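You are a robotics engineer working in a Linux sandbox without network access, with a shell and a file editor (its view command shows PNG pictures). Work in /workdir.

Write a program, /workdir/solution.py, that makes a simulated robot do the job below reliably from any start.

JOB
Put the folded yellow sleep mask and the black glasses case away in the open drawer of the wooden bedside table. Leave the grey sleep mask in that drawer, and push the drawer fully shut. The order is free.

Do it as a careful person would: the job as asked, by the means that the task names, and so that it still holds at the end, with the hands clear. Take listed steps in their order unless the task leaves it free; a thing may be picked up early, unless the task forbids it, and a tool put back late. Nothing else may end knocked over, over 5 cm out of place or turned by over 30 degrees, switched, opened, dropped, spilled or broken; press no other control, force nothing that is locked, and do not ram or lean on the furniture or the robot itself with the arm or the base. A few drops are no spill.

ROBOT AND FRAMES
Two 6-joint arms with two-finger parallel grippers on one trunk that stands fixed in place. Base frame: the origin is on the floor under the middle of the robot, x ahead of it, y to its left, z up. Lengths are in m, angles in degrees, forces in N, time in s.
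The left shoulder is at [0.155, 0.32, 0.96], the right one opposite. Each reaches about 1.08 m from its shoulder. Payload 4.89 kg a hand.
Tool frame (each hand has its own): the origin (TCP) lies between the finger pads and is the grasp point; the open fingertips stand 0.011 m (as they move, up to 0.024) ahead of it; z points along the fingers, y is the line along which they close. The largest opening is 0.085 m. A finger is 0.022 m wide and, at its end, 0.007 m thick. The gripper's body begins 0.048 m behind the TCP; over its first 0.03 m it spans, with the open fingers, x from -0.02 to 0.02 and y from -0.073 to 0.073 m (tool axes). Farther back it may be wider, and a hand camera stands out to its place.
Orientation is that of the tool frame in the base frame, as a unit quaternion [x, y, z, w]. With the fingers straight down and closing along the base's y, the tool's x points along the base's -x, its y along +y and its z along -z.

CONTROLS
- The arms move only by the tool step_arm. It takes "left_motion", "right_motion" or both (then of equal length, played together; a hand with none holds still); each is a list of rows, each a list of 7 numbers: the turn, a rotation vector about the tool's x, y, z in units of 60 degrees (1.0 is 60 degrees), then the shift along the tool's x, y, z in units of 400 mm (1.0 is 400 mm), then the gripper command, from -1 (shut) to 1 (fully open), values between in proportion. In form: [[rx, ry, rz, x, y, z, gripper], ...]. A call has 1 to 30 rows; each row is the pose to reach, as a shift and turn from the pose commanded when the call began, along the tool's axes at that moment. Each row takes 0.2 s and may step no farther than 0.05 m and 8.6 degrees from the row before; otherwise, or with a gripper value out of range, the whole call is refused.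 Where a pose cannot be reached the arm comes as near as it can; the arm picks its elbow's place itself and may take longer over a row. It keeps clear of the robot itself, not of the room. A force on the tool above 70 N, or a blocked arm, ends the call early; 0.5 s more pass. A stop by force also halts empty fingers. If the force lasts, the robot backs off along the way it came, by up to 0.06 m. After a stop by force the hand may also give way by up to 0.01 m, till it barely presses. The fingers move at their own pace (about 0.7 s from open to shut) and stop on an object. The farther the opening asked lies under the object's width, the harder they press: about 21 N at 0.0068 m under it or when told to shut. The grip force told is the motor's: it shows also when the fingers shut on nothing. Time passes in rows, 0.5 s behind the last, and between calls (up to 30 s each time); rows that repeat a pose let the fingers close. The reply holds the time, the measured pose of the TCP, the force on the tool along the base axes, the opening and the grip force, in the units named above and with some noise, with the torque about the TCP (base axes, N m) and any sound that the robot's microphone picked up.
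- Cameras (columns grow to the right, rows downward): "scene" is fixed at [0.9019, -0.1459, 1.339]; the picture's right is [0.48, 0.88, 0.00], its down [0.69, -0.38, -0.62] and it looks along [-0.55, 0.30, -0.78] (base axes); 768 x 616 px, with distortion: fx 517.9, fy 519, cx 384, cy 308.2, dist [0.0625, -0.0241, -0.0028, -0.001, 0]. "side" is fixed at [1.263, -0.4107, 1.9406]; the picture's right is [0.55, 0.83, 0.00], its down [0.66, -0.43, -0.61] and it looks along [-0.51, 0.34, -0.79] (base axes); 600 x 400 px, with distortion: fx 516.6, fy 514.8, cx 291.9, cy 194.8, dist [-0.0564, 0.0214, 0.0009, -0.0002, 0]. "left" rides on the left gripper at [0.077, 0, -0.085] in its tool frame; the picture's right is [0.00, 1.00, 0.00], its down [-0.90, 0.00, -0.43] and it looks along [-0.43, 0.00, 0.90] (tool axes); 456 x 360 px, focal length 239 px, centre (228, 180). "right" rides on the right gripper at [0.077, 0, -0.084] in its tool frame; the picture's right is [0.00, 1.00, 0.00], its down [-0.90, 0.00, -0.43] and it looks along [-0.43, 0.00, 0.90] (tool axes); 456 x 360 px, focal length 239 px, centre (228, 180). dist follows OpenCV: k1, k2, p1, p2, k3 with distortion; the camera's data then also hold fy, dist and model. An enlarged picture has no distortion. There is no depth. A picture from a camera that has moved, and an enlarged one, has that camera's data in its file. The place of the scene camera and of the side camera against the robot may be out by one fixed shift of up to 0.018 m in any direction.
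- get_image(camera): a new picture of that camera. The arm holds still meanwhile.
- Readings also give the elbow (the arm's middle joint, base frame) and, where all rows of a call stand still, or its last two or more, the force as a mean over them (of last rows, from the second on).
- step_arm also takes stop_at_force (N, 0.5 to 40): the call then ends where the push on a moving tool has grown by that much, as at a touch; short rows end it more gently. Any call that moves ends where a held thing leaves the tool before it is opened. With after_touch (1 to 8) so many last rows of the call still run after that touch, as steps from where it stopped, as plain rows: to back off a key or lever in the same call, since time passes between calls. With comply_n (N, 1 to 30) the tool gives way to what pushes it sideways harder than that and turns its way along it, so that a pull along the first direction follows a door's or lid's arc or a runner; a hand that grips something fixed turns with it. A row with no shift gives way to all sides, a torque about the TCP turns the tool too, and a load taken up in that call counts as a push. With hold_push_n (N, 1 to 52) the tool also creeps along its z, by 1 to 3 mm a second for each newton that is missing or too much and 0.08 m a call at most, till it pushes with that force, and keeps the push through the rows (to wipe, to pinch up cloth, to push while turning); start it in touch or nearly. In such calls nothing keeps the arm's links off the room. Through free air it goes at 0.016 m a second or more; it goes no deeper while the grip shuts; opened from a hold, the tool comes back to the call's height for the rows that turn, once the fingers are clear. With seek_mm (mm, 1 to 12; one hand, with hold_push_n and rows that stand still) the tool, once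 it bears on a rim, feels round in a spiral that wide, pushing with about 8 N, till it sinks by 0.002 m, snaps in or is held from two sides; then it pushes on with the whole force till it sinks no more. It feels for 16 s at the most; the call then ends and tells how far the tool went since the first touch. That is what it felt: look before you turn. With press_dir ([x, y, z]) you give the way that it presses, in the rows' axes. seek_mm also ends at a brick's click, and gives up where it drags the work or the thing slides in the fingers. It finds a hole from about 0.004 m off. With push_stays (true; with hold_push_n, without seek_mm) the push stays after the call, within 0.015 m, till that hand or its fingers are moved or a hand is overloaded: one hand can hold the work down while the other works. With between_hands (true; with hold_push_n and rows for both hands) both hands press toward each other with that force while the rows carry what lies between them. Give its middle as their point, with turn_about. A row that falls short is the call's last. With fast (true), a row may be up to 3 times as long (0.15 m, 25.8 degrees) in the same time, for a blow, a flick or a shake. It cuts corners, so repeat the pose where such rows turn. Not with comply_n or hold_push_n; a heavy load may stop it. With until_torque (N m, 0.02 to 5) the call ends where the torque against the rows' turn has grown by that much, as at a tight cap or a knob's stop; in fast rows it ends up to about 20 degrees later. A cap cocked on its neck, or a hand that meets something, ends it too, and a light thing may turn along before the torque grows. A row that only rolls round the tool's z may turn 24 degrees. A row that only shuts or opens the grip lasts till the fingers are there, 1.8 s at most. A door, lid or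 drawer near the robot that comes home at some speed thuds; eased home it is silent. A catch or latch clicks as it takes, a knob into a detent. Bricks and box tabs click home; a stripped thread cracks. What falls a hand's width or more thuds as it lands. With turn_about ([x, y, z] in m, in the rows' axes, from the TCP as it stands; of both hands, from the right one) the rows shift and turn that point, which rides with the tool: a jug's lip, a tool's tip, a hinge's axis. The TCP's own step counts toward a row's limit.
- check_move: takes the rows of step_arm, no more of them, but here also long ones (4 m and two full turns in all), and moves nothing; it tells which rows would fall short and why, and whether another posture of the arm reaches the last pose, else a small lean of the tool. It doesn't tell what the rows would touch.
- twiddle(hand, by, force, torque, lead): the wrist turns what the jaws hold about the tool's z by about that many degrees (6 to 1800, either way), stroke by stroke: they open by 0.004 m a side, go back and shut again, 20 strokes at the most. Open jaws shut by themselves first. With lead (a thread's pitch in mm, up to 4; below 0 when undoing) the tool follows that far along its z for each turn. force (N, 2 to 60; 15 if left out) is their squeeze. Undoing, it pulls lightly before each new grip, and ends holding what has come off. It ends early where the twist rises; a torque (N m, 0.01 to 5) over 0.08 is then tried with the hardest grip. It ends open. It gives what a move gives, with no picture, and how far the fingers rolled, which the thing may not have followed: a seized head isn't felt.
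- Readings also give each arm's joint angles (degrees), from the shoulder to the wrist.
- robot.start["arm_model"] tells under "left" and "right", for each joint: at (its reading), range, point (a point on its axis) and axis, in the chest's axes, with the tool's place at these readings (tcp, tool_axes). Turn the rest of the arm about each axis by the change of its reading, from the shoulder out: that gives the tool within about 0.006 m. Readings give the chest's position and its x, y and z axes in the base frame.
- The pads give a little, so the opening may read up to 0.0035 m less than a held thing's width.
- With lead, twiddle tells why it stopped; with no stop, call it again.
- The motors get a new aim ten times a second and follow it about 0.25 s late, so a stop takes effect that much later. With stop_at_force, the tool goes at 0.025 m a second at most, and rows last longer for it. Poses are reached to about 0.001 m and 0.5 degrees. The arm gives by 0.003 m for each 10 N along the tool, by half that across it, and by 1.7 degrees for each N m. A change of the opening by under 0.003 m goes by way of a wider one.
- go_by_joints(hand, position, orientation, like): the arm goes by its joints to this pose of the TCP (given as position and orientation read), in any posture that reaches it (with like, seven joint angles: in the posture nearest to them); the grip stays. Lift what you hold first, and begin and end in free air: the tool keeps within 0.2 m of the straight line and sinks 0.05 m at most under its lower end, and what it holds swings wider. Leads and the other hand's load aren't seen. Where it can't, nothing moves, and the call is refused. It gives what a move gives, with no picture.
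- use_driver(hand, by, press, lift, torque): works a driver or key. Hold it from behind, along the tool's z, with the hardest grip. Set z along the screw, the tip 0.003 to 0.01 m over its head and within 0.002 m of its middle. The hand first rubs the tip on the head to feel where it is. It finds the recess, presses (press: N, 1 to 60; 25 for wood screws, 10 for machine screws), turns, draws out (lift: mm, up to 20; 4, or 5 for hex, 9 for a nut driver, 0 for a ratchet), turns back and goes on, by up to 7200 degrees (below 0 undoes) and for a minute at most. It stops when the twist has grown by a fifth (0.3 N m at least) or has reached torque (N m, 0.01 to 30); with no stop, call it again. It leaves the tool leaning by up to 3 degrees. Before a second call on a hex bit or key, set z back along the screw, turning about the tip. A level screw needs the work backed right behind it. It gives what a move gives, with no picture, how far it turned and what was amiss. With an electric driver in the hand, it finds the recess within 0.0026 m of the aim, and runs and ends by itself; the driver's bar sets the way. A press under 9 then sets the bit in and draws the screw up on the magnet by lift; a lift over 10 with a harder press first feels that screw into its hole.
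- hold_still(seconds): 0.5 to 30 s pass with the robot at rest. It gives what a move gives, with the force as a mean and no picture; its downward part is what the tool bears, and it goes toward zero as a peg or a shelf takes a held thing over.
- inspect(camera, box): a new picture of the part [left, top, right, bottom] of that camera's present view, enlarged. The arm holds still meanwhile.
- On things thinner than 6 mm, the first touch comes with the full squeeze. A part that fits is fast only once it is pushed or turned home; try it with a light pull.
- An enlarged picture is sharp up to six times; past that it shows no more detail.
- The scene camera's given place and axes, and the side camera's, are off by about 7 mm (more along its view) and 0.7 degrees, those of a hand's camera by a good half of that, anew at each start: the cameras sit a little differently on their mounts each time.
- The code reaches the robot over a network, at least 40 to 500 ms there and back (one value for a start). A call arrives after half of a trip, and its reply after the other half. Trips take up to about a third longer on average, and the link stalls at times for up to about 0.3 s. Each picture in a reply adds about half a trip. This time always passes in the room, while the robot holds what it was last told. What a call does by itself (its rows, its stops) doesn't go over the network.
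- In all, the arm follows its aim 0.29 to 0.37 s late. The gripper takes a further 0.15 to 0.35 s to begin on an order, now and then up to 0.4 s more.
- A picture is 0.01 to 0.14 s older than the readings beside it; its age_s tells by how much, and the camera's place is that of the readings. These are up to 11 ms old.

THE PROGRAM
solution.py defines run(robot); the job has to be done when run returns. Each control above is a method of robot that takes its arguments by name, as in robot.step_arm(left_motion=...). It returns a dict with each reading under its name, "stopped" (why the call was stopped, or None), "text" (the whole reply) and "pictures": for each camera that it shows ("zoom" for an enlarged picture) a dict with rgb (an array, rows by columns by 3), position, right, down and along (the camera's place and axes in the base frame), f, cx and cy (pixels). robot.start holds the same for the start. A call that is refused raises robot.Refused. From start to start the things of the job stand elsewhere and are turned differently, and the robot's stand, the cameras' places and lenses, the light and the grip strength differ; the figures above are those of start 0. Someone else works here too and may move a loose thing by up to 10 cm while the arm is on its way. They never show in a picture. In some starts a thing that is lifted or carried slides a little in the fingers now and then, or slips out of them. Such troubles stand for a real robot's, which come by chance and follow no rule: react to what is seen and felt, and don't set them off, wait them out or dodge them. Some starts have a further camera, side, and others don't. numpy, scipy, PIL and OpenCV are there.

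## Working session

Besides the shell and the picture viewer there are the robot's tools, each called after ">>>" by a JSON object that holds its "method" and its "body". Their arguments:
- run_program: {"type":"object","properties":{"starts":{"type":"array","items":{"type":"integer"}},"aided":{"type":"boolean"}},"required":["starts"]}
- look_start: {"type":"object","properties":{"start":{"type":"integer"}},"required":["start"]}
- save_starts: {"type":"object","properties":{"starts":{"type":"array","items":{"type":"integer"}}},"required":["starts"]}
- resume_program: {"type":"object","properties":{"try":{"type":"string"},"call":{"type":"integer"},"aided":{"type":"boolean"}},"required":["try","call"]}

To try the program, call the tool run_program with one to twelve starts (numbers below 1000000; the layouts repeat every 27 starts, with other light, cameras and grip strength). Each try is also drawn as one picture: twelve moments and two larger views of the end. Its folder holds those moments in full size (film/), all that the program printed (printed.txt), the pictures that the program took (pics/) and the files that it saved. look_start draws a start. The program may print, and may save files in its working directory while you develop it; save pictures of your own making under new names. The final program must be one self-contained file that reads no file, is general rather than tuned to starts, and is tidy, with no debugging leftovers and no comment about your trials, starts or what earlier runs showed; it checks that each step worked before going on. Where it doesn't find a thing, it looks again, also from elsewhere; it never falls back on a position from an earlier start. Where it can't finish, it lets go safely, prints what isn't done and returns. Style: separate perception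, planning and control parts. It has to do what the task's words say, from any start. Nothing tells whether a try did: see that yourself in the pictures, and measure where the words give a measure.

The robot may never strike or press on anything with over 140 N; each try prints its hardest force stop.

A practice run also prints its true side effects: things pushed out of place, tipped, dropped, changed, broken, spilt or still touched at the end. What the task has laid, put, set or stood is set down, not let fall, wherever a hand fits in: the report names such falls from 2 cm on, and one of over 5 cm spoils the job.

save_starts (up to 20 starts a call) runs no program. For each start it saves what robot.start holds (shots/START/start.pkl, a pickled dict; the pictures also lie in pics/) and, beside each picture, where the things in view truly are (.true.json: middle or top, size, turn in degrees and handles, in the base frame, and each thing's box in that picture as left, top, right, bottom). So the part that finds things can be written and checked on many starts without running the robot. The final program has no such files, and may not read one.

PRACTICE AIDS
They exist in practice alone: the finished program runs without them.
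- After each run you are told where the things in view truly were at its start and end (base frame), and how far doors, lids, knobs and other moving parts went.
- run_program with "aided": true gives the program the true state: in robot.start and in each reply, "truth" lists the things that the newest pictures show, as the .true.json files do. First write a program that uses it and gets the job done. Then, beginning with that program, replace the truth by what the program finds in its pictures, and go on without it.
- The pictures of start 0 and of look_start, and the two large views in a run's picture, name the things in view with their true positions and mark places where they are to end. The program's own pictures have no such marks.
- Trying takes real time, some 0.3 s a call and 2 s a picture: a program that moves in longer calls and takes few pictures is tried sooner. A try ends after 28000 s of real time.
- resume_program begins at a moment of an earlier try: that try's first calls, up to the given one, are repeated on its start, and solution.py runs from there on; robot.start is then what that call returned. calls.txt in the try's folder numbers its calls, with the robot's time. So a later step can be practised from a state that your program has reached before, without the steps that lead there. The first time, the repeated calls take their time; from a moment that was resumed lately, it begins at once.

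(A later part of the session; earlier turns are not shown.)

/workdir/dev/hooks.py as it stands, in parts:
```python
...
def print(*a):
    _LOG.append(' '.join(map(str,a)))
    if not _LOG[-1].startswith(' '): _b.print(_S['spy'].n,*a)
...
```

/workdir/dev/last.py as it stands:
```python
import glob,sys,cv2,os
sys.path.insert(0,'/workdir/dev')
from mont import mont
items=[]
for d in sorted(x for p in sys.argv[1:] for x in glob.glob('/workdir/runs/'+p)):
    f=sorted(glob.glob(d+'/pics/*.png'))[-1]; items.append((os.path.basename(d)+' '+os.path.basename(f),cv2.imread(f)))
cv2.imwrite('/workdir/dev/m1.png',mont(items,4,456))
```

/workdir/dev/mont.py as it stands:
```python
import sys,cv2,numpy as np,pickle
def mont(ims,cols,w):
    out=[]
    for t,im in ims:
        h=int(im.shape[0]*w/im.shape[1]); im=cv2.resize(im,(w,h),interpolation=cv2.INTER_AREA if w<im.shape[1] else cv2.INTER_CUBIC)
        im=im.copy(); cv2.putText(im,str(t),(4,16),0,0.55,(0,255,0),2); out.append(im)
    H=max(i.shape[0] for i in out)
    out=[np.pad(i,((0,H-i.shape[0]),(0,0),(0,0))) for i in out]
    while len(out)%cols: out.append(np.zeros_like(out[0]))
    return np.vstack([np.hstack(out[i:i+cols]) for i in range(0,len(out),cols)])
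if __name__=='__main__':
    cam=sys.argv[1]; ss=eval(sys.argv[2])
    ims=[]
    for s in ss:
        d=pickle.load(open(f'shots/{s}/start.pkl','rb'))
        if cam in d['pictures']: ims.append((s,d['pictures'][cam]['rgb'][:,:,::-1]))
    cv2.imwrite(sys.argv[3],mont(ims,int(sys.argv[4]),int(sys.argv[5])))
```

View /workdir/dev/m1.png

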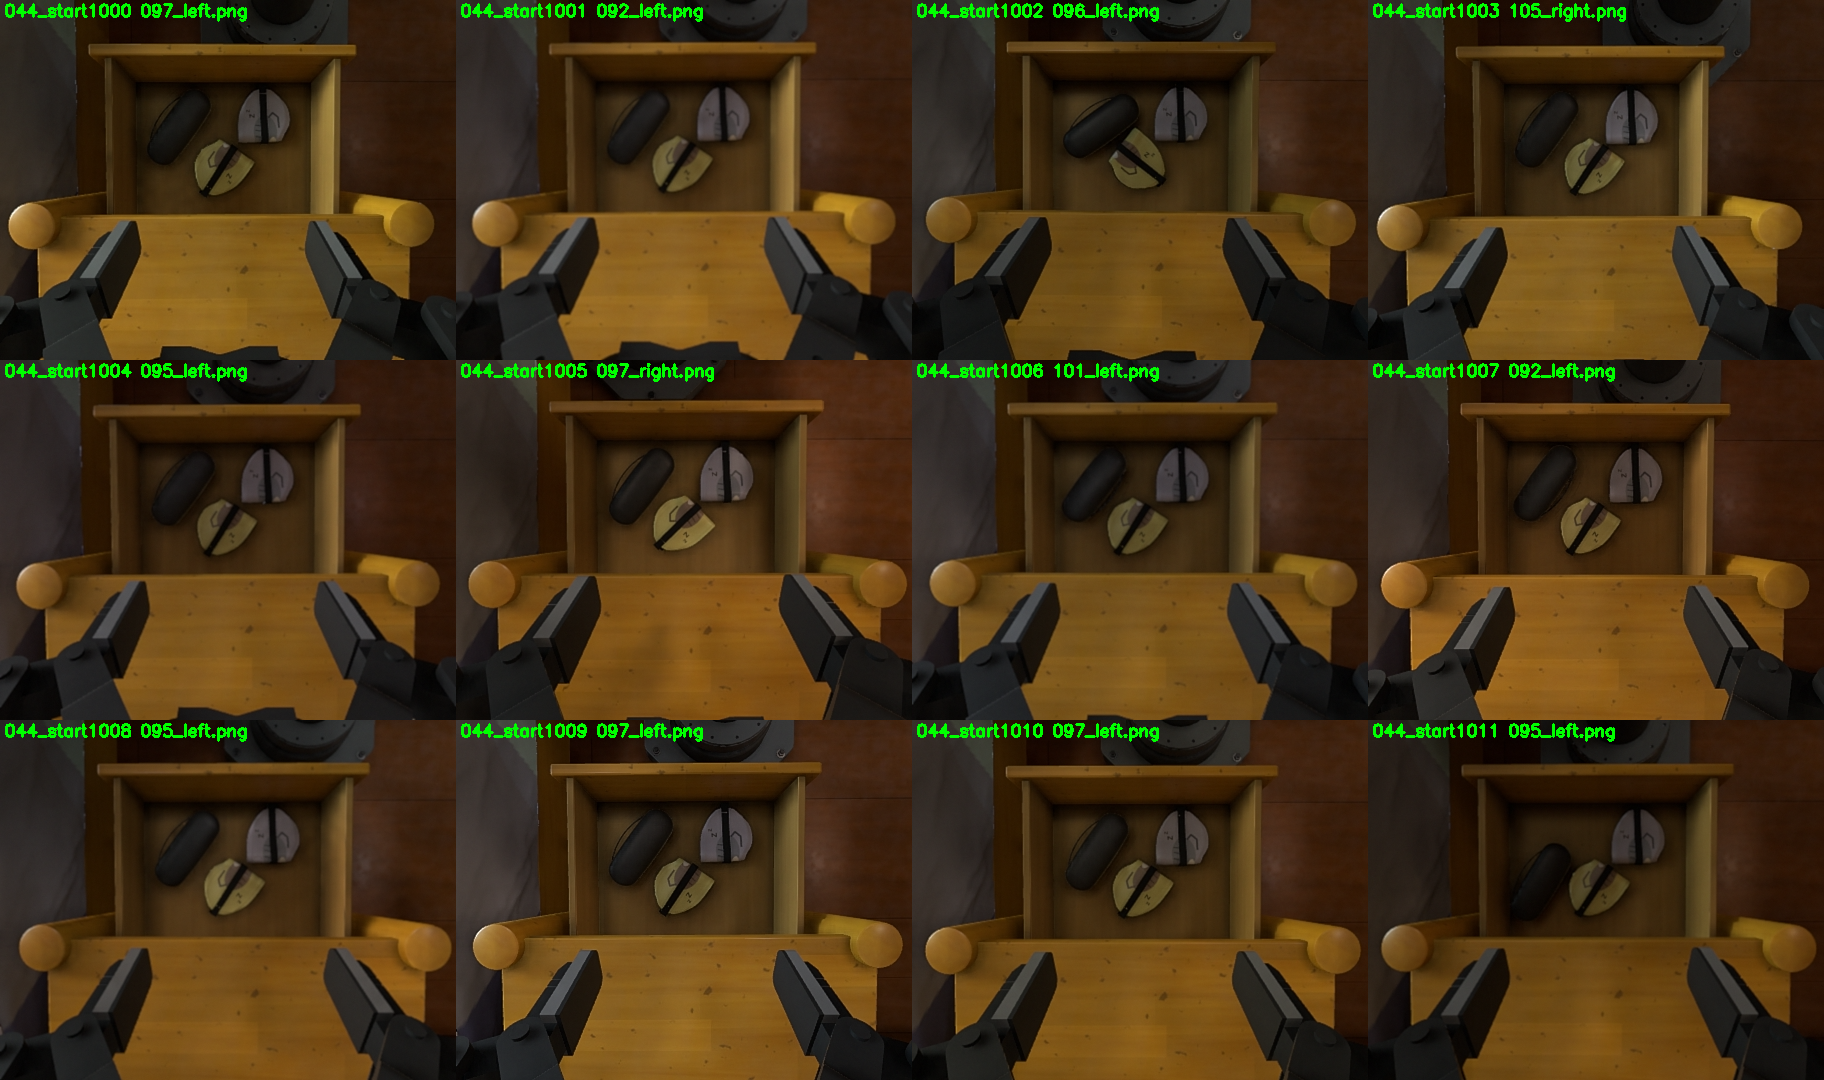

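View /workdir/runs/044_start1003/film.png

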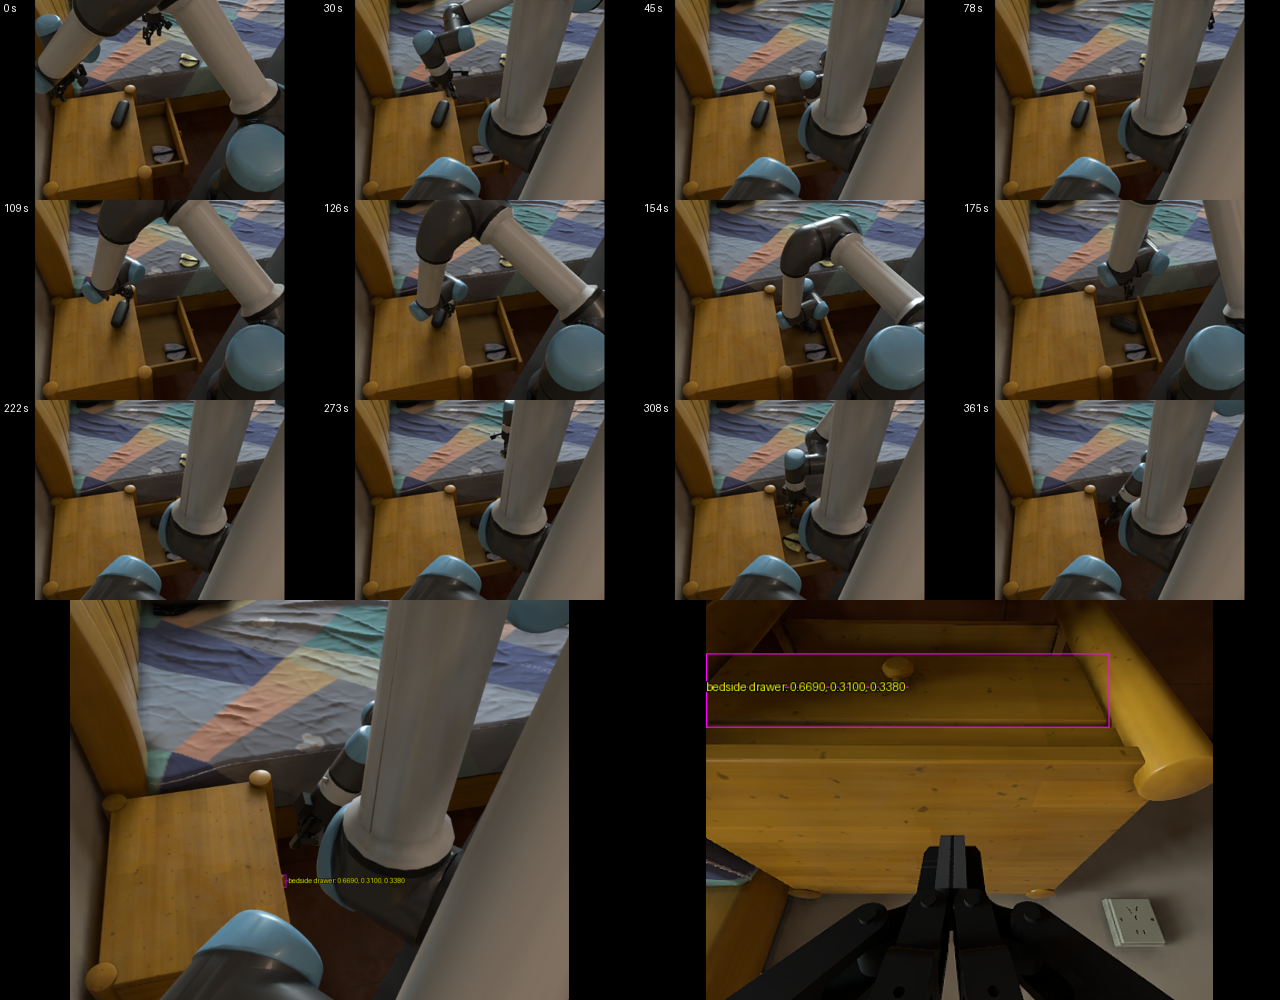

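>>> {"method": "run_program", "body": {"starts": [1012,1013,1014,1015,1016,1017,1018,1019,1020,1021,1022,1023]}}

```text
start 1012: the program ran to its end; ended at 293 s after 80 calls; force stops 0; side effects: none; picture: runs/045_start1012/film.png
truly, at the start (base frame, m): yellow sleep mask middle [0.506, -0.24, 0.498]; bedside drawer top [0.476, 0.259, 0.307], turned -45.0 degrees; glasses case middle [0.53, 0.55, 0.493], turned -16.0 degrees; bedside drawer middle [0.458, 0.24, 0.338], slid to 0.198 (shut 0.0, open 0.27)
truly, at the end (base frame, m): yellow sleep mask middle [0.64, 0.397, 0.315]; glasses case middle [0.632, 0.285, 0.327], turned -170.0 degrees; bedside drawer middle [0.598, 0.38, 0.338], slid to 0.0 (shut 0.0, open 0.27); grey sleep mask middle [0.499, 0.387, 0.315]
truly, parts that move: bedside drawer slides from 0 (shut) to 270 (open) mm: 198 at the start, -0 to 262 on the way, 0 at the end

start 1013: the program ran to its end; ended at 323 s after 88 calls; force stops 0; side effects: none; picture: runs/045_start1013/film.png
truly, at the start (base frame, m): yellow sleep mask middle [0.506, -0.24, 0.498]; bedside drawer top [0.476, 0.258, 0.307], turned -45.0 degrees; glasses case middle [0.506, 0.393, 0.493], turned 140.0 degrees; bedside drawer middle [0.458, 0.24, 0.338], slid to 0.198 (shut 0.0, open 0.27)
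truly, at the end (base frame, m): yellow sleep mask middle [0.64, 0.392, 0.315]; glasses case middle [0.63, 0.284, 0.327], turned -173.0 degrees; bedside drawer middle [0.598, 0.38, 0.338], slid to 0.0 (shut 0.0, open 0.27); grey sleep mask middle [0.499, 0.387, 0.315]
truly, parts that move: bedside drawer slides from 0 (shut) to 270 (open) mm: 198 at the start, -0 to 260.2 on the way, 0 at the end

start 1014: the program ran to its end; ended at 313 s after 89 calls; force stops 0; side effects: none; picture: runs/045_start1014/film.png
truly, at the start (base frame, m): yellow sleep mask middle [0.506, -0.311, 0.498]; bedside drawer top [0.476, 0.188, 0.307], turned -45.0 degrees; glasses case middle [0.534, 0.291, 0.493], turned 76.0 degrees; bedside drawer middle [0.458, 0.17, 0.338], slid to 0.198 (shut 0.0, open 0.27)
truly, at the end (base frame, m): yellow sleep mask middle [0.632, 0.325, 0.315]; glasses case middle [0.631, 0.214, 0.327], turned -172.0 degrees; bedside drawer middle [0.598, 0.31, 0.338], slid to 0.0 (shut 0.0, open 0.27); grey sleep mask middle [0.499, 0.316, 0.315]; lower mask drawer middle [-0.119, 1.146, 0.801], slid to 0.0 (shut 0.0, open 0.17); small chest of drawers middle [-0.106, 1.16, 0.863], turned -45.0 degrees
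truly, parts that move: bedside drawer slides from 0 (shut) to 270 (open) mm: 198 at the start, -0 to 260.9 on the way, 0 at the end; lower mask drawer slides from 0 (shut) to 170 (open) mm: 0 at the start, 0 to 0 on the way, 0 at the end

start 1015: the program ran to its end; ended at 295 s after 85 calls; force stops 0; side effects: none; picture: runs/045_start1015/film.png
truly, at the start (base frame, m): yellow sleep mask middle [0.506, -0.169, 0.498]; bedside drawer top [0.476, 0.329, 0.307], turned -45.0 degrees; glasses case middle [0.504, 0.464, 0.493], turned 102.0 degrees; bedside drawer middle [0.458, 0.311, 0.338], slid to 0.198 (shut 0.0, open 0.27)
truly, at the end (base frame, m): yellow sleep mask middle [0.64, 0.467, 0.315]; glasses case middle [0.631, 0.356, 0.327], turned -173.0 degrees; bedside drawer middle [0.598, 0.451, 0.338], slid to 0.0 (shut 0.0, open 0.27); grey sleep mask middle [0.499, 0.458, 0.315]
truly, parts that move: bedside drawer slides from 0 (shut) to 270 (open) mm: 198 at the start, -0 to 262.6 on the way, 0 at the end

start 1016: the program ran to its end; ended at 296 s after 86 calls; force stops 0; side effects: none; picture: runs/045_start1016/film.png
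truly, at the start (base frame, m): yellow sleep mask middle [0.506, -0.24, 0.498]; bedside drawer top [0.476, 0.258, 0.307], turned -45.0 degrees; glasses case middle [0.46, 0.466, 0.493], turned -83.0 degrees; bedside drawer middle [0.458, 0.24, 0.338], slid to 0.198 (shut 0.0, open 0.27)
truly, at the end (base frame, m): yellow sleep mask middle [0.629, 0.402, 0.315]; glasses case middle [0.633, 0.296, 0.327], turned 7.0 degrees; bedside drawer middle [0.598, 0.38, 0.338], slid to 0.0 (shut 0.0, open 0.27); grey sleep mask middle [0.499, 0.387, 0.315]
truly, parts that move: bedside drawer slides from 0 (shut) to 270 (open) mm: 198 at the start, -0 to 260.7 on the way, 0 at the end

start 1017: the program ran to its end; ended at 291 s after 83 calls; force stops 0; side effects: none; picture: runs/045_start1017/film.png
truly, at the start (base frame, m): yellow sleep mask middle [0.506, -0.169, 0.498]; bedside drawer top [0.476, 0.329, 0.307], turned -45.0 degrees; glasses case middle [0.573, 0.404, 0.493], turned -48.0 degrees; bedside drawer middle [0.458, 0.311, 0.338], slid to 0.198 (shut 0.0, open 0.27)
truly, at the end (base frame, m): yellow sleep mask middle [0.629, 0.469, 0.315]; glasses case middle [0.633, 0.363, 0.327], turned 8.0 degrees; bedside drawer middle [0.598, 0.451, 0.338], slid to 0.0 (shut 0.0, open 0.27); grey sleep mask middle [0.499, 0.458, 0.315]
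truly, parts that move: bedside drawer slides from 0 (shut) to 270 (open) mm: 198 at the start, -0 to 261.3 on the way, 0 at the end

start 1018: the program ran to its end; ended at 287 s after 82 calls; force stops 0; side effects: none; picture: runs/045_start1018/film.png
truly, at the start (base frame, m): yellow sleep mask middle [0.576, -0.24, 0.498]; bedside drawer top [0.547, 0.258, 0.307], turned -45.0 degrees; glasses case middle [0.694, 0.36, 0.493], turned -69.0 degrees; bedside drawer middle [0.529, 0.24, 0.338], slid to 0.198 (shut 0.0, open 0.27)
truly, at the end (base frame, m): yellow sleep mask middle [0.702, 0.399, 0.315]; glasses case middle [0.7, 0.292, 0.327], turned 9.0 degrees; bedside drawer middle [0.669, 0.38, 0.338], slid to 0.0 (shut 0.0, open 0.27); grey sleep mask middle [0.57, 0.387, 0.315]
truly, parts that move: bedside drawer slides from 0 (shut) to 270 (open) mm: 198 at the start, -0 to 258.2 on the way, 0 at the end

start 1019: the program ran to its end; ended at 312 s after 80 calls; force stops 0; side effects: none; picture: runs/045_start1019/film.png
truly, at the start (base frame, m): yellow sleep mask middle [0.506, -0.24, 0.498]; bedside drawer top [0.476, 0.258, 0.307], turned -45.0 degrees; glasses case middle [0.468, 0.414, 0.493], turned -100.0 degrees; bedside drawer middle [0.458, 0.24, 0.338], slid to 0.198 (shut 0.0, open 0.27)
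truly, at the end (base frame, m): yellow sleep mask middle [0.634, 0.397, 0.315]; glasses case middle [0.63, 0.292, 0.327], turned 8.0 degrees; bedside drawer middle [0.598, 0.38, 0.338], slid to 0.0 (shut 0.0, open 0.27); grey sleep mask middle [0.499, 0.387, 0.315]
truly, parts that move: bedside drawer slides from 0 (shut) to 270 (open) mm: 198 at the start, -0 to 263.1 on the way, 0 at the end

start 1020: the program ran to its end; ended at 300 s after 94 calls; force stops 0; side effects: none; picture: runs/045_start1020/film.png
truly, at the start (base frame, m): yellow sleep mask middle [0.438, -0.877, 0.498]; bedside drawer top [0.769, -0.504, 0.307], turned -90.0 degrees; glasses case middle [0.949, -0.482, 0.493], turned 49.0 degrees; bedside drawer middle [0.744, -0.504, 0.338], slid to 0.198 (shut 0.0, open 0.27)
truly, at the end (base frame, m): yellow sleep mask middle [0.974, -0.506, 0.315]; glasses case middle [0.897, -0.584, 0.327], turned 126.0 degrees; bedside drawer middle [0.942, -0.504, 0.338], slid to 0.0 (shut 0.0, open 0.27); grey sleep mask middle [0.876, -0.429, 0.315]
truly, parts that move: bedside drawer slides from 0 (shut) to 270 (open) mm: 198 at the start, -0 to 259.8 on the way, 0 at the end

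start 1021: the program ran to its end; ended at 285 s after 83 calls; force stops 0; side effects: none; picture: runs/045_start1021/film.png
truly, at the start (base frame, m): yellow sleep mask middle [0.506, -0.169, 0.498]; bedside drawer top [0.476, 0.329, 0.307], turned -45.0 degrees; glasses case middle [0.739, 0.406, 0.493], turned 0.0 degrees; bedside drawer middle [0.458, 0.311, 0.338], slid to 0.198 (shut 0.0, open 0.27)
truly, at the end (base frame, m): yellow sleep mask middle [0.639, 0.46, 0.315]; glasses case middle [0.633, 0.356, 0.327], turned -171.0 degrees; bedside drawer middle [0.598, 0.451, 0.338], slid to 0.0 (shut 0.0, open 0.27); grey sleep mask middle [0.499, 0.458, 0.315]
truly, parts that move: bedside drawer slides from 0 (shut) to 270 (open) mm: 198 at the start, -0 to 259.9 on the way, 0 at the end

start 1022: the program ran to its end; ended at 298 s after 85 calls; force stops 0; side effects: none; picture: runs/045_start1022/film.png
truly, at the start (base frame, m): yellow sleep mask middle [0.506, -0.169, 0.498]; bedside drawer top [0.476, 0.329, 0.307], turned -45.0 degrees; glasses case middle [0.608, 0.614, 0.493], turned -133.0 degrees; bedside drawer middle [0.458, 0.311, 0.338], slid to 0.198 (shut 0.0, open 0.27)
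truly, at the end (base frame, m): yellow sleep mask middle [0.635, 0.471, 0.315]; glasses case middle [0.631, 0.364, 0.327], turned 8.0 degrees; bedside drawer middle [0.598, 0.451, 0.338], slid to 0.0 (shut 0.0, open 0.27); grey sleep mask middle [0.499, 0.458, 0.315]
truly, parts that move: bedside drawer slides from 0 (shut) to 270 (open) mm: 198 at the start, -0 to 263.5 on the way, 0 at the end

start 1023: the program ran to its end; ended at 291 s after 80 calls; force stops 0; side effects: none; picture: runs/045_start1023/film.png
truly, at the start (base frame, m): yellow sleep mask middle [0.506, -0.169, 0.498]; bedside drawer top [0.476, 0.329, 0.307], turned -45.0 degrees; glasses case middle [0.52, 0.412, 0.493], turned -11.0 degrees; bedside drawer middle [0.458, 0.311, 0.338], slid to 0.198 (shut 0.0, open 0.27)
truly, at the end (base frame, m): yellow sleep mask middle [0.643, 0.466, 0.315]; glasses case middle [0.632, 0.353, 0.327], turned -171.0 degrees; bedside drawer middle [0.598, 0.451, 0.338], slid to 0.0 (shut 0.0, open 0.27); grey sleep mask middle [0.499, 0.458, 0.315]
truly, parts that move: bedside drawer slides from 0 (shut) to 270 (open) mm: 198 at the start, -0 to 262.5 on the way, 0 at the end
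```

```bash
cd /workdir; grep -H . runs/045_*/printed.txt | head; python3 -c "
import random; random.seed(5); r=[random.randrange(2000,999999) for _ in range(21)]; print(r,[x%27 for x in r])"
```

```text
[655159, 269853, 779820, 377951, 835820, 725985, 990230, 884388, 777839, 685704, 969127, 557787, 32414, 883168, 490240, 815651, 991181, 263150, 682499, 56372, 946662] [4, 15, 6, 5, 8, 9, 5, 3, 23, 12, 16, 21, 14, 25, 1, 8, 11, 8, 20, 23, 15]
```

>>> {"method": "run_program", "body": {"starts": [1024,1025,1026,655159,269853,779820,377951,835820,725985,777839,685704,557787]}}

```text
start 1024: the program ran to its end; ended at 281 s after 82 calls; force stops 0; side effects: none; picture: runs/046_start1024/film.png
truly, at the start (base frame, m): yellow sleep mask middle [0.506, -0.169, 0.498]; bedside drawer top [0.476, 0.329, 0.307], turned -45.0 degrees; glasses case middle [0.751, 0.436, 0.493], turned -129.0 degrees; bedside drawer middle [0.458, 0.311, 0.338], slid to 0.198 (shut 0.0, open 0.27)
truly, at the end (base frame, m): yellow sleep mask middle [0.637, 0.469, 0.315]; glasses case middle [0.629, 0.366, 0.327], turned 8.0 degrees; bedside drawer middle [0.598, 0.451, 0.338], slid to 0.0 (shut 0.0, open 0.27); grey sleep mask middle [0.499, 0.458, 0.315]
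truly, parts that move: bedside drawer slides from 0 (shut) to 270 (open) mm: 198 at the start, -0 to 263 on the way, 0 at the end

start 1025: the program ran to its end; ended at 293 s after 85 calls; force stops 0; side effects: none; picture: runs/046_start1025/film.png
truly, at the start (base frame, m): yellow sleep mask middle [0.506, -0.169, 0.498]; bedside drawer top [0.476, 0.329, 0.307], turned -45.0 degrees; glasses case middle [0.436, 0.494, 0.493], turned -76.0 degrees; bedside drawer middle [0.458, 0.311, 0.338], slid to 0.198 (shut 0.0, open 0.27)
truly, at the end (base frame, m): yellow sleep mask middle [0.641, 0.466, 0.315]; glasses case middle [0.629, 0.363, 0.327], turned 8.0 degrees; bedside drawer middle [0.598, 0.451, 0.338], slid to 0.0 (shut 0.0, open 0.27); grey sleep mask middle [0.499, 0.458, 0.315]
truly, parts that move: bedside drawer slides from 0 (shut) to 270 (open) mm: 198 at the start, -0 to 260.5 on the way, 0 at the end

start 1026: the program ran to its end; ended at 286 s after 82 calls; force stops 0; side effects: none; picture: runs/046_start1026/film.png
truly, at the start (base frame, m): yellow sleep mask middle [0.506, -0.169, 0.498]; bedside drawer top [0.476, 0.329, 0.307], turned -45.0 degrees; glasses case middle [0.521, 0.631, 0.493], turned -123.0 degrees; bedside drawer middle [0.458, 0.311, 0.338], slid to 0.198 (shut 0.0, open 0.27)
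truly, at the end (base frame, m): yellow sleep mask middle [0.633, 0.474, 0.315]; glasses case middle [0.63, 0.364, 0.327], turned 8.0 degrees; bedside drawer middle [0.598, 0.451, 0.338], slid to 0.0 (shut 0.0, open 0.27); grey sleep mask middle [0.499, 0.458, 0.315]
truly, parts that move: bedside drawer slides from 0 (shut) to 270 (open) mm: 198 at the start, -0 to 260.5 on the way, 0 at the end

start 655159: the program ran to its end; ended at 317 s after 89 calls; force stops 0; side effects: none; picture: runs/046_start655159/film.png
truly, at the start (base frame, m): yellow sleep mask middle [0.576, -0.311, 0.498]; bedside drawer top [0.547, 0.188, 0.307], turned -45.0 degrees; glasses case middle [0.661, 0.197, 0.493], turned -67.0 degrees; bedside drawer middle [0.529, 0.17, 0.338], slid to 0.198 (shut 0.0, open 0.27)
truly, at the end (base frame, m): yellow sleep mask middle [0.701, 0.33, 0.315]; glasses case middle [0.703, 0.224, 0.327], turned 9.0 degrees; bedside drawer middle [0.669, 0.31, 0.338], slid to -0.0 (shut 0.0, open 0.27); grey sleep mask middle [0.57, 0.316, 0.315]
truly, parts that move: bedside drawer slides from 0 (shut) to 270 (open) mm: 198 at the start, -0 to 262.1 on the way, -0 at the end

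start 269853: the program ran to its end; ended at 288 s after 82 calls; force stops 0; side effects: none; picture: runs/046_start269853/film.png
truly, at the start (base frame, m): yellow sleep mask middle [0.506, -0.311, 0.498]; bedside drawer top [0.476, 0.188, 0.307], turned -45.0 degrees; glasses case middle [0.534, 0.291, 0.493], turned 76.0 degrees; bedside drawer middle [0.458, 0.17, 0.338], slid to 0.198 (shut 0.0, open 0.27)
truly, at the end (base frame, m): yellow sleep mask middle [0.637, 0.326, 0.315]; glasses case middle [0.631, 0.217, 0.327], turned -171.0 degrees; bedside drawer middle [0.598, 0.31, 0.338], slid to -0.0 (shut 0.0, open 0.27); grey sleep mask middle [0.499, 0.317, 0.315]
truly, parts that move: bedside drawer slides from 0 (shut) to 270 (open) mm: 198 at the start, -0 to 262.7 on the way, -0 at the end; lower mask drawer slides from 0 (shut) to 170 (open) mm: 0 at the start, 0 to 0 on the way, 0 at the end

start 779820: the program ran to its end; ended at 344 s after 97 calls; force stops 0; side effects: none; picture: runs/046_start779820/film.png
truly, at the start (base frame, m): yellow sleep mask middle [0.338, -0.277, 0.498]; bedside drawer top [0.669, 0.096, 0.307], turned -90.0 degrees; glasses case middle [0.882, -0.01, 0.493], turned -123.0 degrees; bedside drawer middle [0.644, 0.096, 0.338], slid to 0.198 (shut 0.0, open 0.27)
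truly, at the end (base frame, m): yellow sleep mask middle [0.874, 0.083, 0.315]; glasses case middle [0.804, 0.011, 0.327], turned -37.0 degrees; bedside drawer middle [0.842, 0.096, 0.338], slid to 0.0 (shut 0.0, open 0.27); grey sleep mask middle [0.776, 0.171, 0.315]
truly, parts that move: bedside drawer slides from 0 (shut) to 270 (open) mm: 198 at the start, -0 to 259.6 on the way, 0 at the end

start 377951: the program ran to its end; ended at 307 s after 84 calls; force stops 0; side effects: none; picture: runs/046_start377951/film.png
truly, at the start (base frame, m): yellow sleep mask middle [0.506, -0.169, 0.498]; bedside drawer top [0.476, 0.329, 0.307], turned -45.0 degrees; glasses case middle [0.613, 0.41, 0.493], turned -123.0 degrees; bedside drawer middle [0.458, 0.311, 0.338], slid to 0.198 (shut 0.0, open 0.27)
truly, at the end (base frame, m): yellow sleep mask middle [0.635, 0.473, 0.315]; glasses case middle [0.633, 0.366, 0.327], turned 7.0 degrees; bedside drawer middle [0.598, 0.451, 0.338], slid to 0.0 (shut 0.0, open 0.27); grey sleep mask middle [0.499, 0.458, 0.315]
truly, parts that move: bedside drawer slides from 0 (shut) to 270 (open) mm: 198 at the start, -0 to 260.6 on the way, 0 at the end

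start 835820: the program ran to its end; ended at 277 s after 80 calls; force stops 0; side effects: none; picture: runs/046_start835820/film.png
truly, at the start (base frame, m): yellow sleep mask middle [0.506, -0.24, 0.498]; bedside drawer top [0.476, 0.258, 0.307], turned -45.0 degrees; glasses case middle [0.559, 0.472, 0.493], turned 71.0 degrees; bedside drawer middle [0.458, 0.24, 0.338], slid to 0.198 (shut 0.0, open 0.27)
truly, at the end (base frame, m): yellow sleep mask middle [0.637, 0.393, 0.315]; glasses case middle [0.634, 0.286, 0.327], turned -171.0 degrees; bedside drawer middle [0.598, 0.38, 0.338], slid to 0.0 (shut 0.0, open 0.27); grey sleep mask middle [0.499, 0.387, 0.315]
truly, parts that move: bedside drawer slides from 0 (shut) to 270 (open) mm: 198 at the start, -0 to 263 on the way, 0 at the end

start 725985: the program ran to its end; ended at 282 s after 81 calls; force stops 0; side effects: none; picture: runs/046_start725985/film.png
truly, at the start (base frame, m): yellow sleep mask middle [0.576, -0.24, 0.498]; bedside drawer top [0.547, 0.258, 0.307], turned -45.0 degrees; glasses case middle [0.831, 0.389, 0.493], turned -179.0 degrees; bedside drawer middle [0.529, 0.24, 0.338], slid to 0.198 (shut 0.0, open 0.27)
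truly, at the end (base frame, m): yellow sleep mask middle [0.704, 0.395, 0.315]; glasses case middle [0.706, 0.293, 0.327], turned 8.0 degrees; bedside drawer middle [0.669, 0.38, 0.338], slid to 0.0 (shut 0.0, open 0.27); grey sleep mask middle [0.57, 0.387, 0.315]
truly, parts that move: bedside drawer slides from 0 (shut) to 270 (open) mm: 198 at the start, -0 to 262.9 on the way, 0 at the end

start 777839: the program ran to its end; ended at 280 s after 83 calls; force stops 0; side effects: none; picture: runs/046_start777839/film.png
truly, at the start (base frame, m): yellow sleep mask middle [0.506, -0.169, 0.498]; bedside drawer top [0.476, 0.329, 0.307], turned -45.0 degrees; glasses case middle [0.608, 0.614, 0.493], turned -133.0 degrees; bedside drawer middle [0.458, 0.311, 0.338], slid to 0.198 (shut 0.0, open 0.27)
truly, at the end (base frame, m): yellow sleep mask middle [0.62, 0.475, 0.315]; glasses case middle [0.621, 0.366, 0.327], turned 171.0 degrees; bedside drawer middle [0.598, 0.451, 0.338], slid to 0.0 (shut 0.0, open 0.27); grey sleep mask middle [0.499, 0.458, 0.315]
truly, parts that move: bedside drawer slides from 0 (shut) to 270 (open) mm: 198 at the start, -0 to 261.3 on the way, 0 at the end

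start 685704: the program ran to its end; ended at 271 s after 85 calls; force stops 0; side effects: none; picture: runs/046_start685704/film.png
truly, at the start (base frame, m): yellow sleep mask middle [0.435, -0.169, 0.498]; bedside drawer top [0.406, 0.329, 0.307], turned -45.0 degrees; glasses case middle [0.565, 0.503, 0.493], turned 166.0 degrees; bedside drawer middle [0.387, 0.311, 0.338], slid to 0.198 (shut 0.0, open 0.27)
truly, at the end (base frame, m): yellow sleep mask middle [0.562, 0.469, 0.315]; glasses case middle [0.56, 0.367, 0.327], turned 9.0 degrees; bedside drawer middle [0.527, 0.451, 0.338], slid to 0.0 (shut 0.0, open 0.27); grey sleep mask middle [0.428, 0.458, 0.315]
truly, parts that move: bedside drawer slides from 0 (shut) to 270 (open) mm: 198 at the start, -0 to 262.1 on the way, 0 at the end

start 557787: the program ran to its end; ended at 271 s after 76 calls; force stops 0; side effects: none; picture: runs/046_start557787/film.png
truly, at the start (base frame, m): yellow sleep mask middle [0.438, -0.877, 0.498]; bedside drawer top [0.769, -0.504, 0.307], turned -90.0 degrees; glasses case middle [0.949, -0.482, 0.493], turned 49.0 degrees; bedside drawer middle [0.744, -0.504, 0.338], slid to 0.198 (shut 0.0, open 0.27)
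truly, at the end (base frame, m): yellow sleep mask middle [0.977, -0.511, 0.315]; glasses case middle [0.901, -0.582, 0.327], turned -54.0 degrees; bedside drawer middle [0.942, -0.504, 0.338], slid to 0.0 (shut 0.0, open 0.27); grey sleep mask middle [0.876, -0.429, 0.315]
truly, parts that move: bedside drawer slides from 0 (shut) to 270 (open) mm: 198 at the start, -0 to 262.8 on the way, 0 at the end
```

```bash
cd /workdir; echo "printed:"; grep -H . runs/04[456]_*/printed.txt | head; md5sum solution.py runs/046_start557787/solution.py runs/044_start1000/solution.py; sed -i 's/mont(items,4,456)/mont(items,6,320)/' dev/last.py; python3 dev/last.py '045_*' '046_*'; tail -5 runs/046_start557787/calls.txt | cut -c1-200; grep -n "#" solution.py | grep -iv "# ====\|# ----" | cut -c1-140
```

```text
printed:
6d70d665c93b2f1df650551b620606ac  solution.py
6d70d665c93b2f1df650551b620606ac  runs/046_start557787/solution.py
6d70d665c93b2f1df650551b620606ac  runs/044_start1000/solution.py
72 254.2 s step_arm
73 259.0 s step_arm
74 264.3 s step_arm
75 267.3 s step_arm
76 270.9 s step_arm
17:# Shapes of the furniture, the things and the robot
21:POST_U, POST_V, POST_Z, POST_RADIUS = 0.009, 0.229, 0.4926, 0.028           # its front posts' caps
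22:PANEL_U, PANEL_THICK, PANEL_HALF, PANEL_Z = 0.0115, 0.016, 0.200, 0.413     # the drawer's front
23:SIDE_INNER, SIDE_OUTER, SIDE_Z = 0.172, 0.183, 0.405                        # its side walls
24:DRAWER_Z, DRAWER_DEPTH = 0.307, 0.315                                       # its floor
27:LOW_ROOM = np.array([[-0.02, -0.265, 0, 0.40, 0.265, 0.50],                 # table
28:                     [-2.0, -2.0, 0, 0.42, BED_EDGE, BED_Z]])               # bed
29:TALL_ROOM = np.array([[0.415, -2.0, 0, 1.0, 2.0, 2.5],                      # wall
30:                      [0.385, 0.27, 0.5, 1.0, 0.45, 0.72],                  # wall socket
31:                      [0.30, -2.0, 0, 1.0, -0.28, 1.2],                     # headboard
32:                      [-0.6, 0.82, 0, 1.0, 2.0, 1.2]])                      # desk
33:TRUNK = np.array([[-0.15, -0.56, 0.73, 0.16, 0.56, 0.81],                   # in the base frame
42:CAMERA_SEAT = np.array([0.077, 0, -0.085])                                  # in the tool frame
46:# Where a thing lies: z is the height of its support, and the middle of its width is `aside` to the
47:# left of its origin.
57:# A folded mask is measured from the point on its strap where it is pinched, x toward its tip.
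64:# A stiff wrist loop stands out from one side of the case; its footprint allows for either side.
131:        self.front = PANEL_U + PANEL_THICK - slide      # u of the inside of the drawer's front
162:HAND_SPHERES = np.array([[0, 0, -0.175, 0.044], [0, 0, -0.125, 0.044],     # centre and radius
185:    end = wrist - WRIST_LINK * link - WRIST_ASIDE * aside       # of the forearm
205:# Perception
256:        if self.hand:       # placed by the hand's own reading, so that camera and fingers agree
385:# Seen from above, the table's edges have the brighter wood on their left.
508:SURE = 0.5      # least score at which a thing counts as found
509:Area = namedtuple("Area", "u_low u_high v_low v_high z")       # where to look for a thing
600:    if spot.z == DRAWER_Z:      # the table's top and the drawer's front may hide a part of it
686:# Planning
689:TRAVEL_Z = 0.58         # an empty hand passes over everything at this height
690:CARRY_Z = 0.545         # a held thing just clears the table's posts at this one
691:WIDE_OPEN = 0.262       # with the drawer this far out, all three things fit side by side
692:AJAR = 0.12             # with it less far out, there is no seeing into it
694:CLEAR_VIEW = np.array([[-0.93, -0.73], [0.93, 0.15]])   # tangents of what the fingers leave free
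697:# Height of the TCP over the support when a thing is taken and when it is set down, and the opening
698:# at which it is let go.
702:PINCH_OPENING = 0.016   # holds the mask without squeezing its strap out of place
704:# How the hand takes a thing: turned by `flip` against it, tilted, and shifted `along` its length.
706:# A thing in the hand: its outline about the TCP (x toward the camera side) and the height of the
707:# TCP over the support when it is set down.
992:# Control
1009:        self.aim = FULL_OPEN            # the opening that is asked for
1010:        self.load = None                # what it holds
1011:        self.taken_at = None            # the pose in which it took that
1012:        self.correction = np.zeros(6)   # of its camera's seat
1013:        self.seat_votes = np.zeros(len(SEAT_SHIFTS))    # summed over all views of its open pads
1094:    PATIENCE = 14       # the weight of setbacks that it takes to give up
1100:        self.working = None         # the arm for which the other has made way
1102:        self.contents = {}          # name: (thing, spot) of what was last seen in the drawer
1103:        self.drawer_seen_by = None  # the arm whose look into the drawer still holds
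1169:            # From afar, the dark gap beside the bed can pass for the case.
1397:        else:       # if one thing keeps giving trouble, the other gets its turn
```

View /workdir/dev/m1.png

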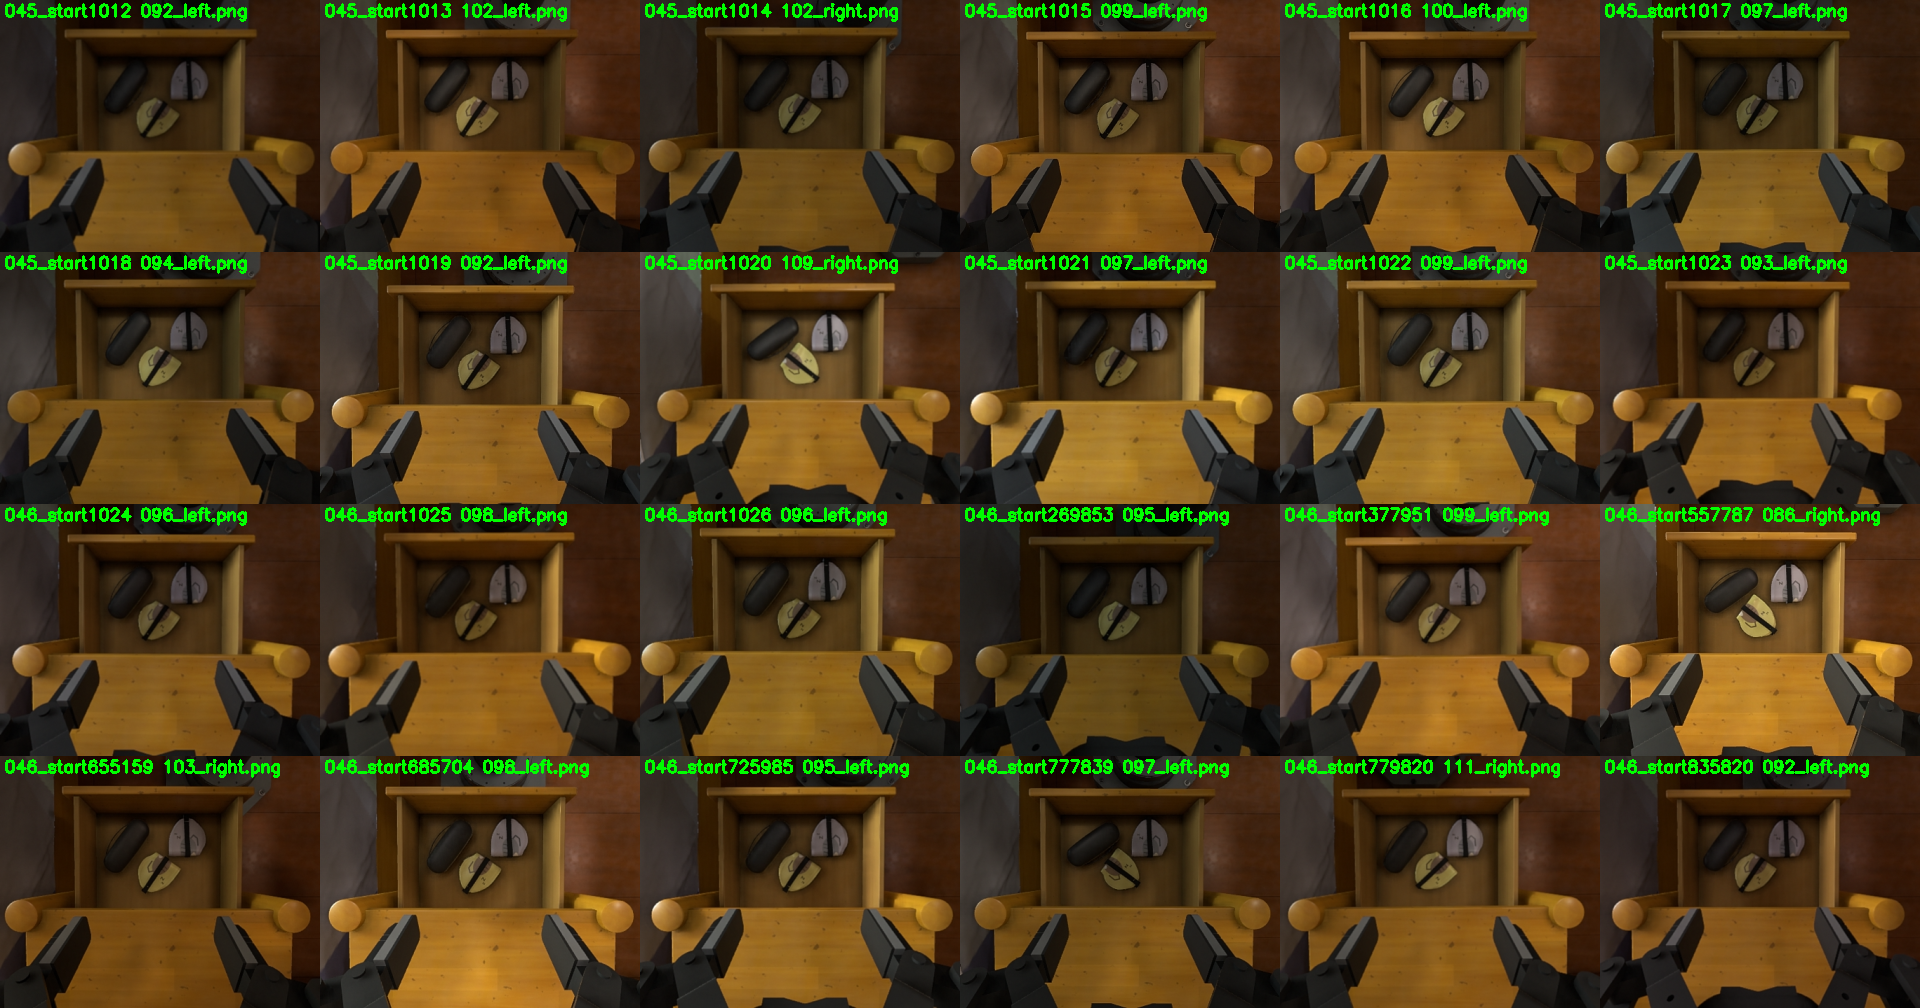

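View /workdir/runs/046_start557787/film.png

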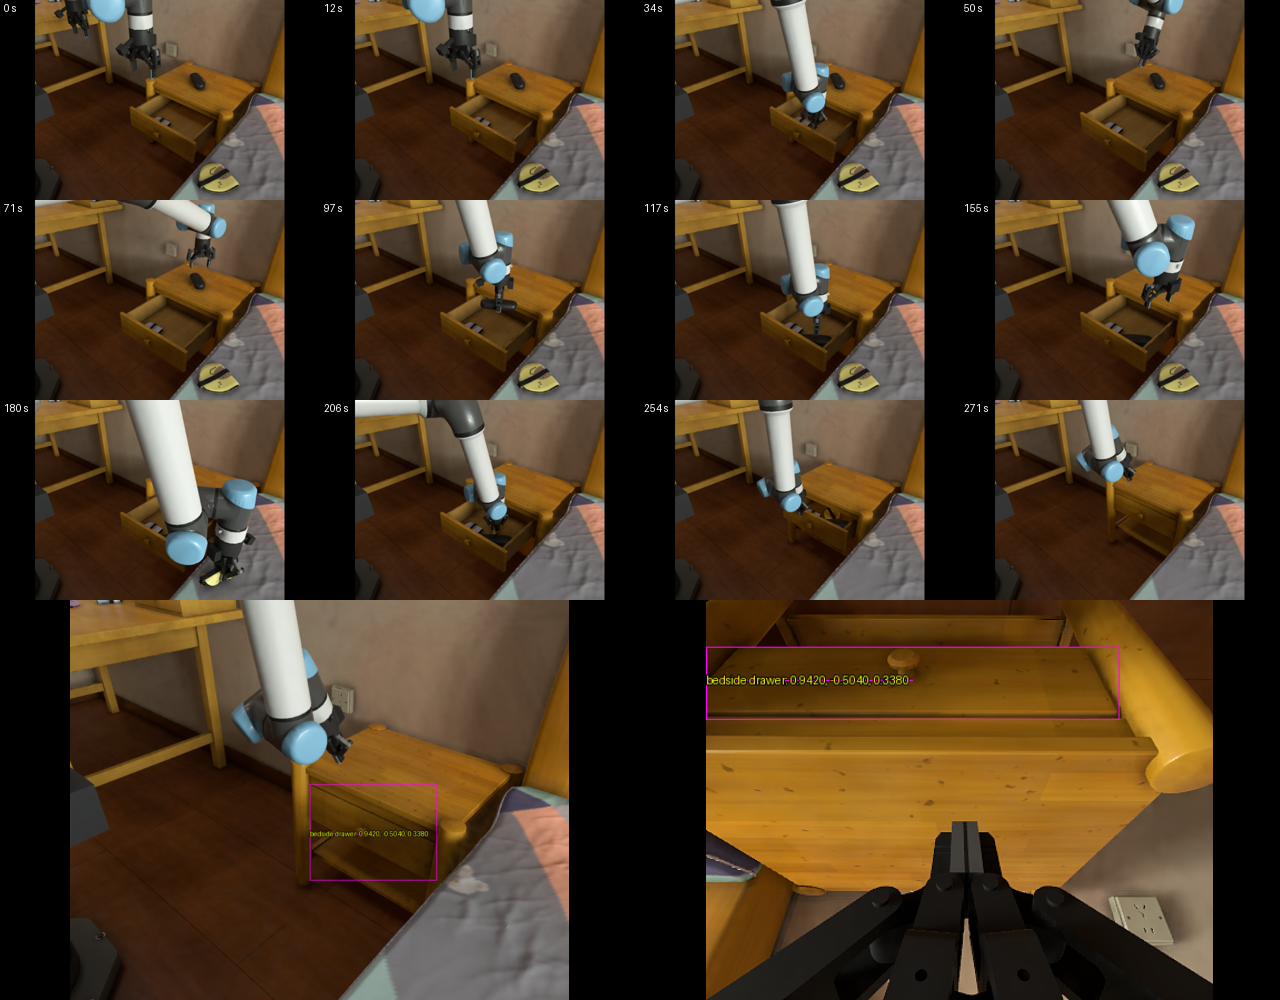

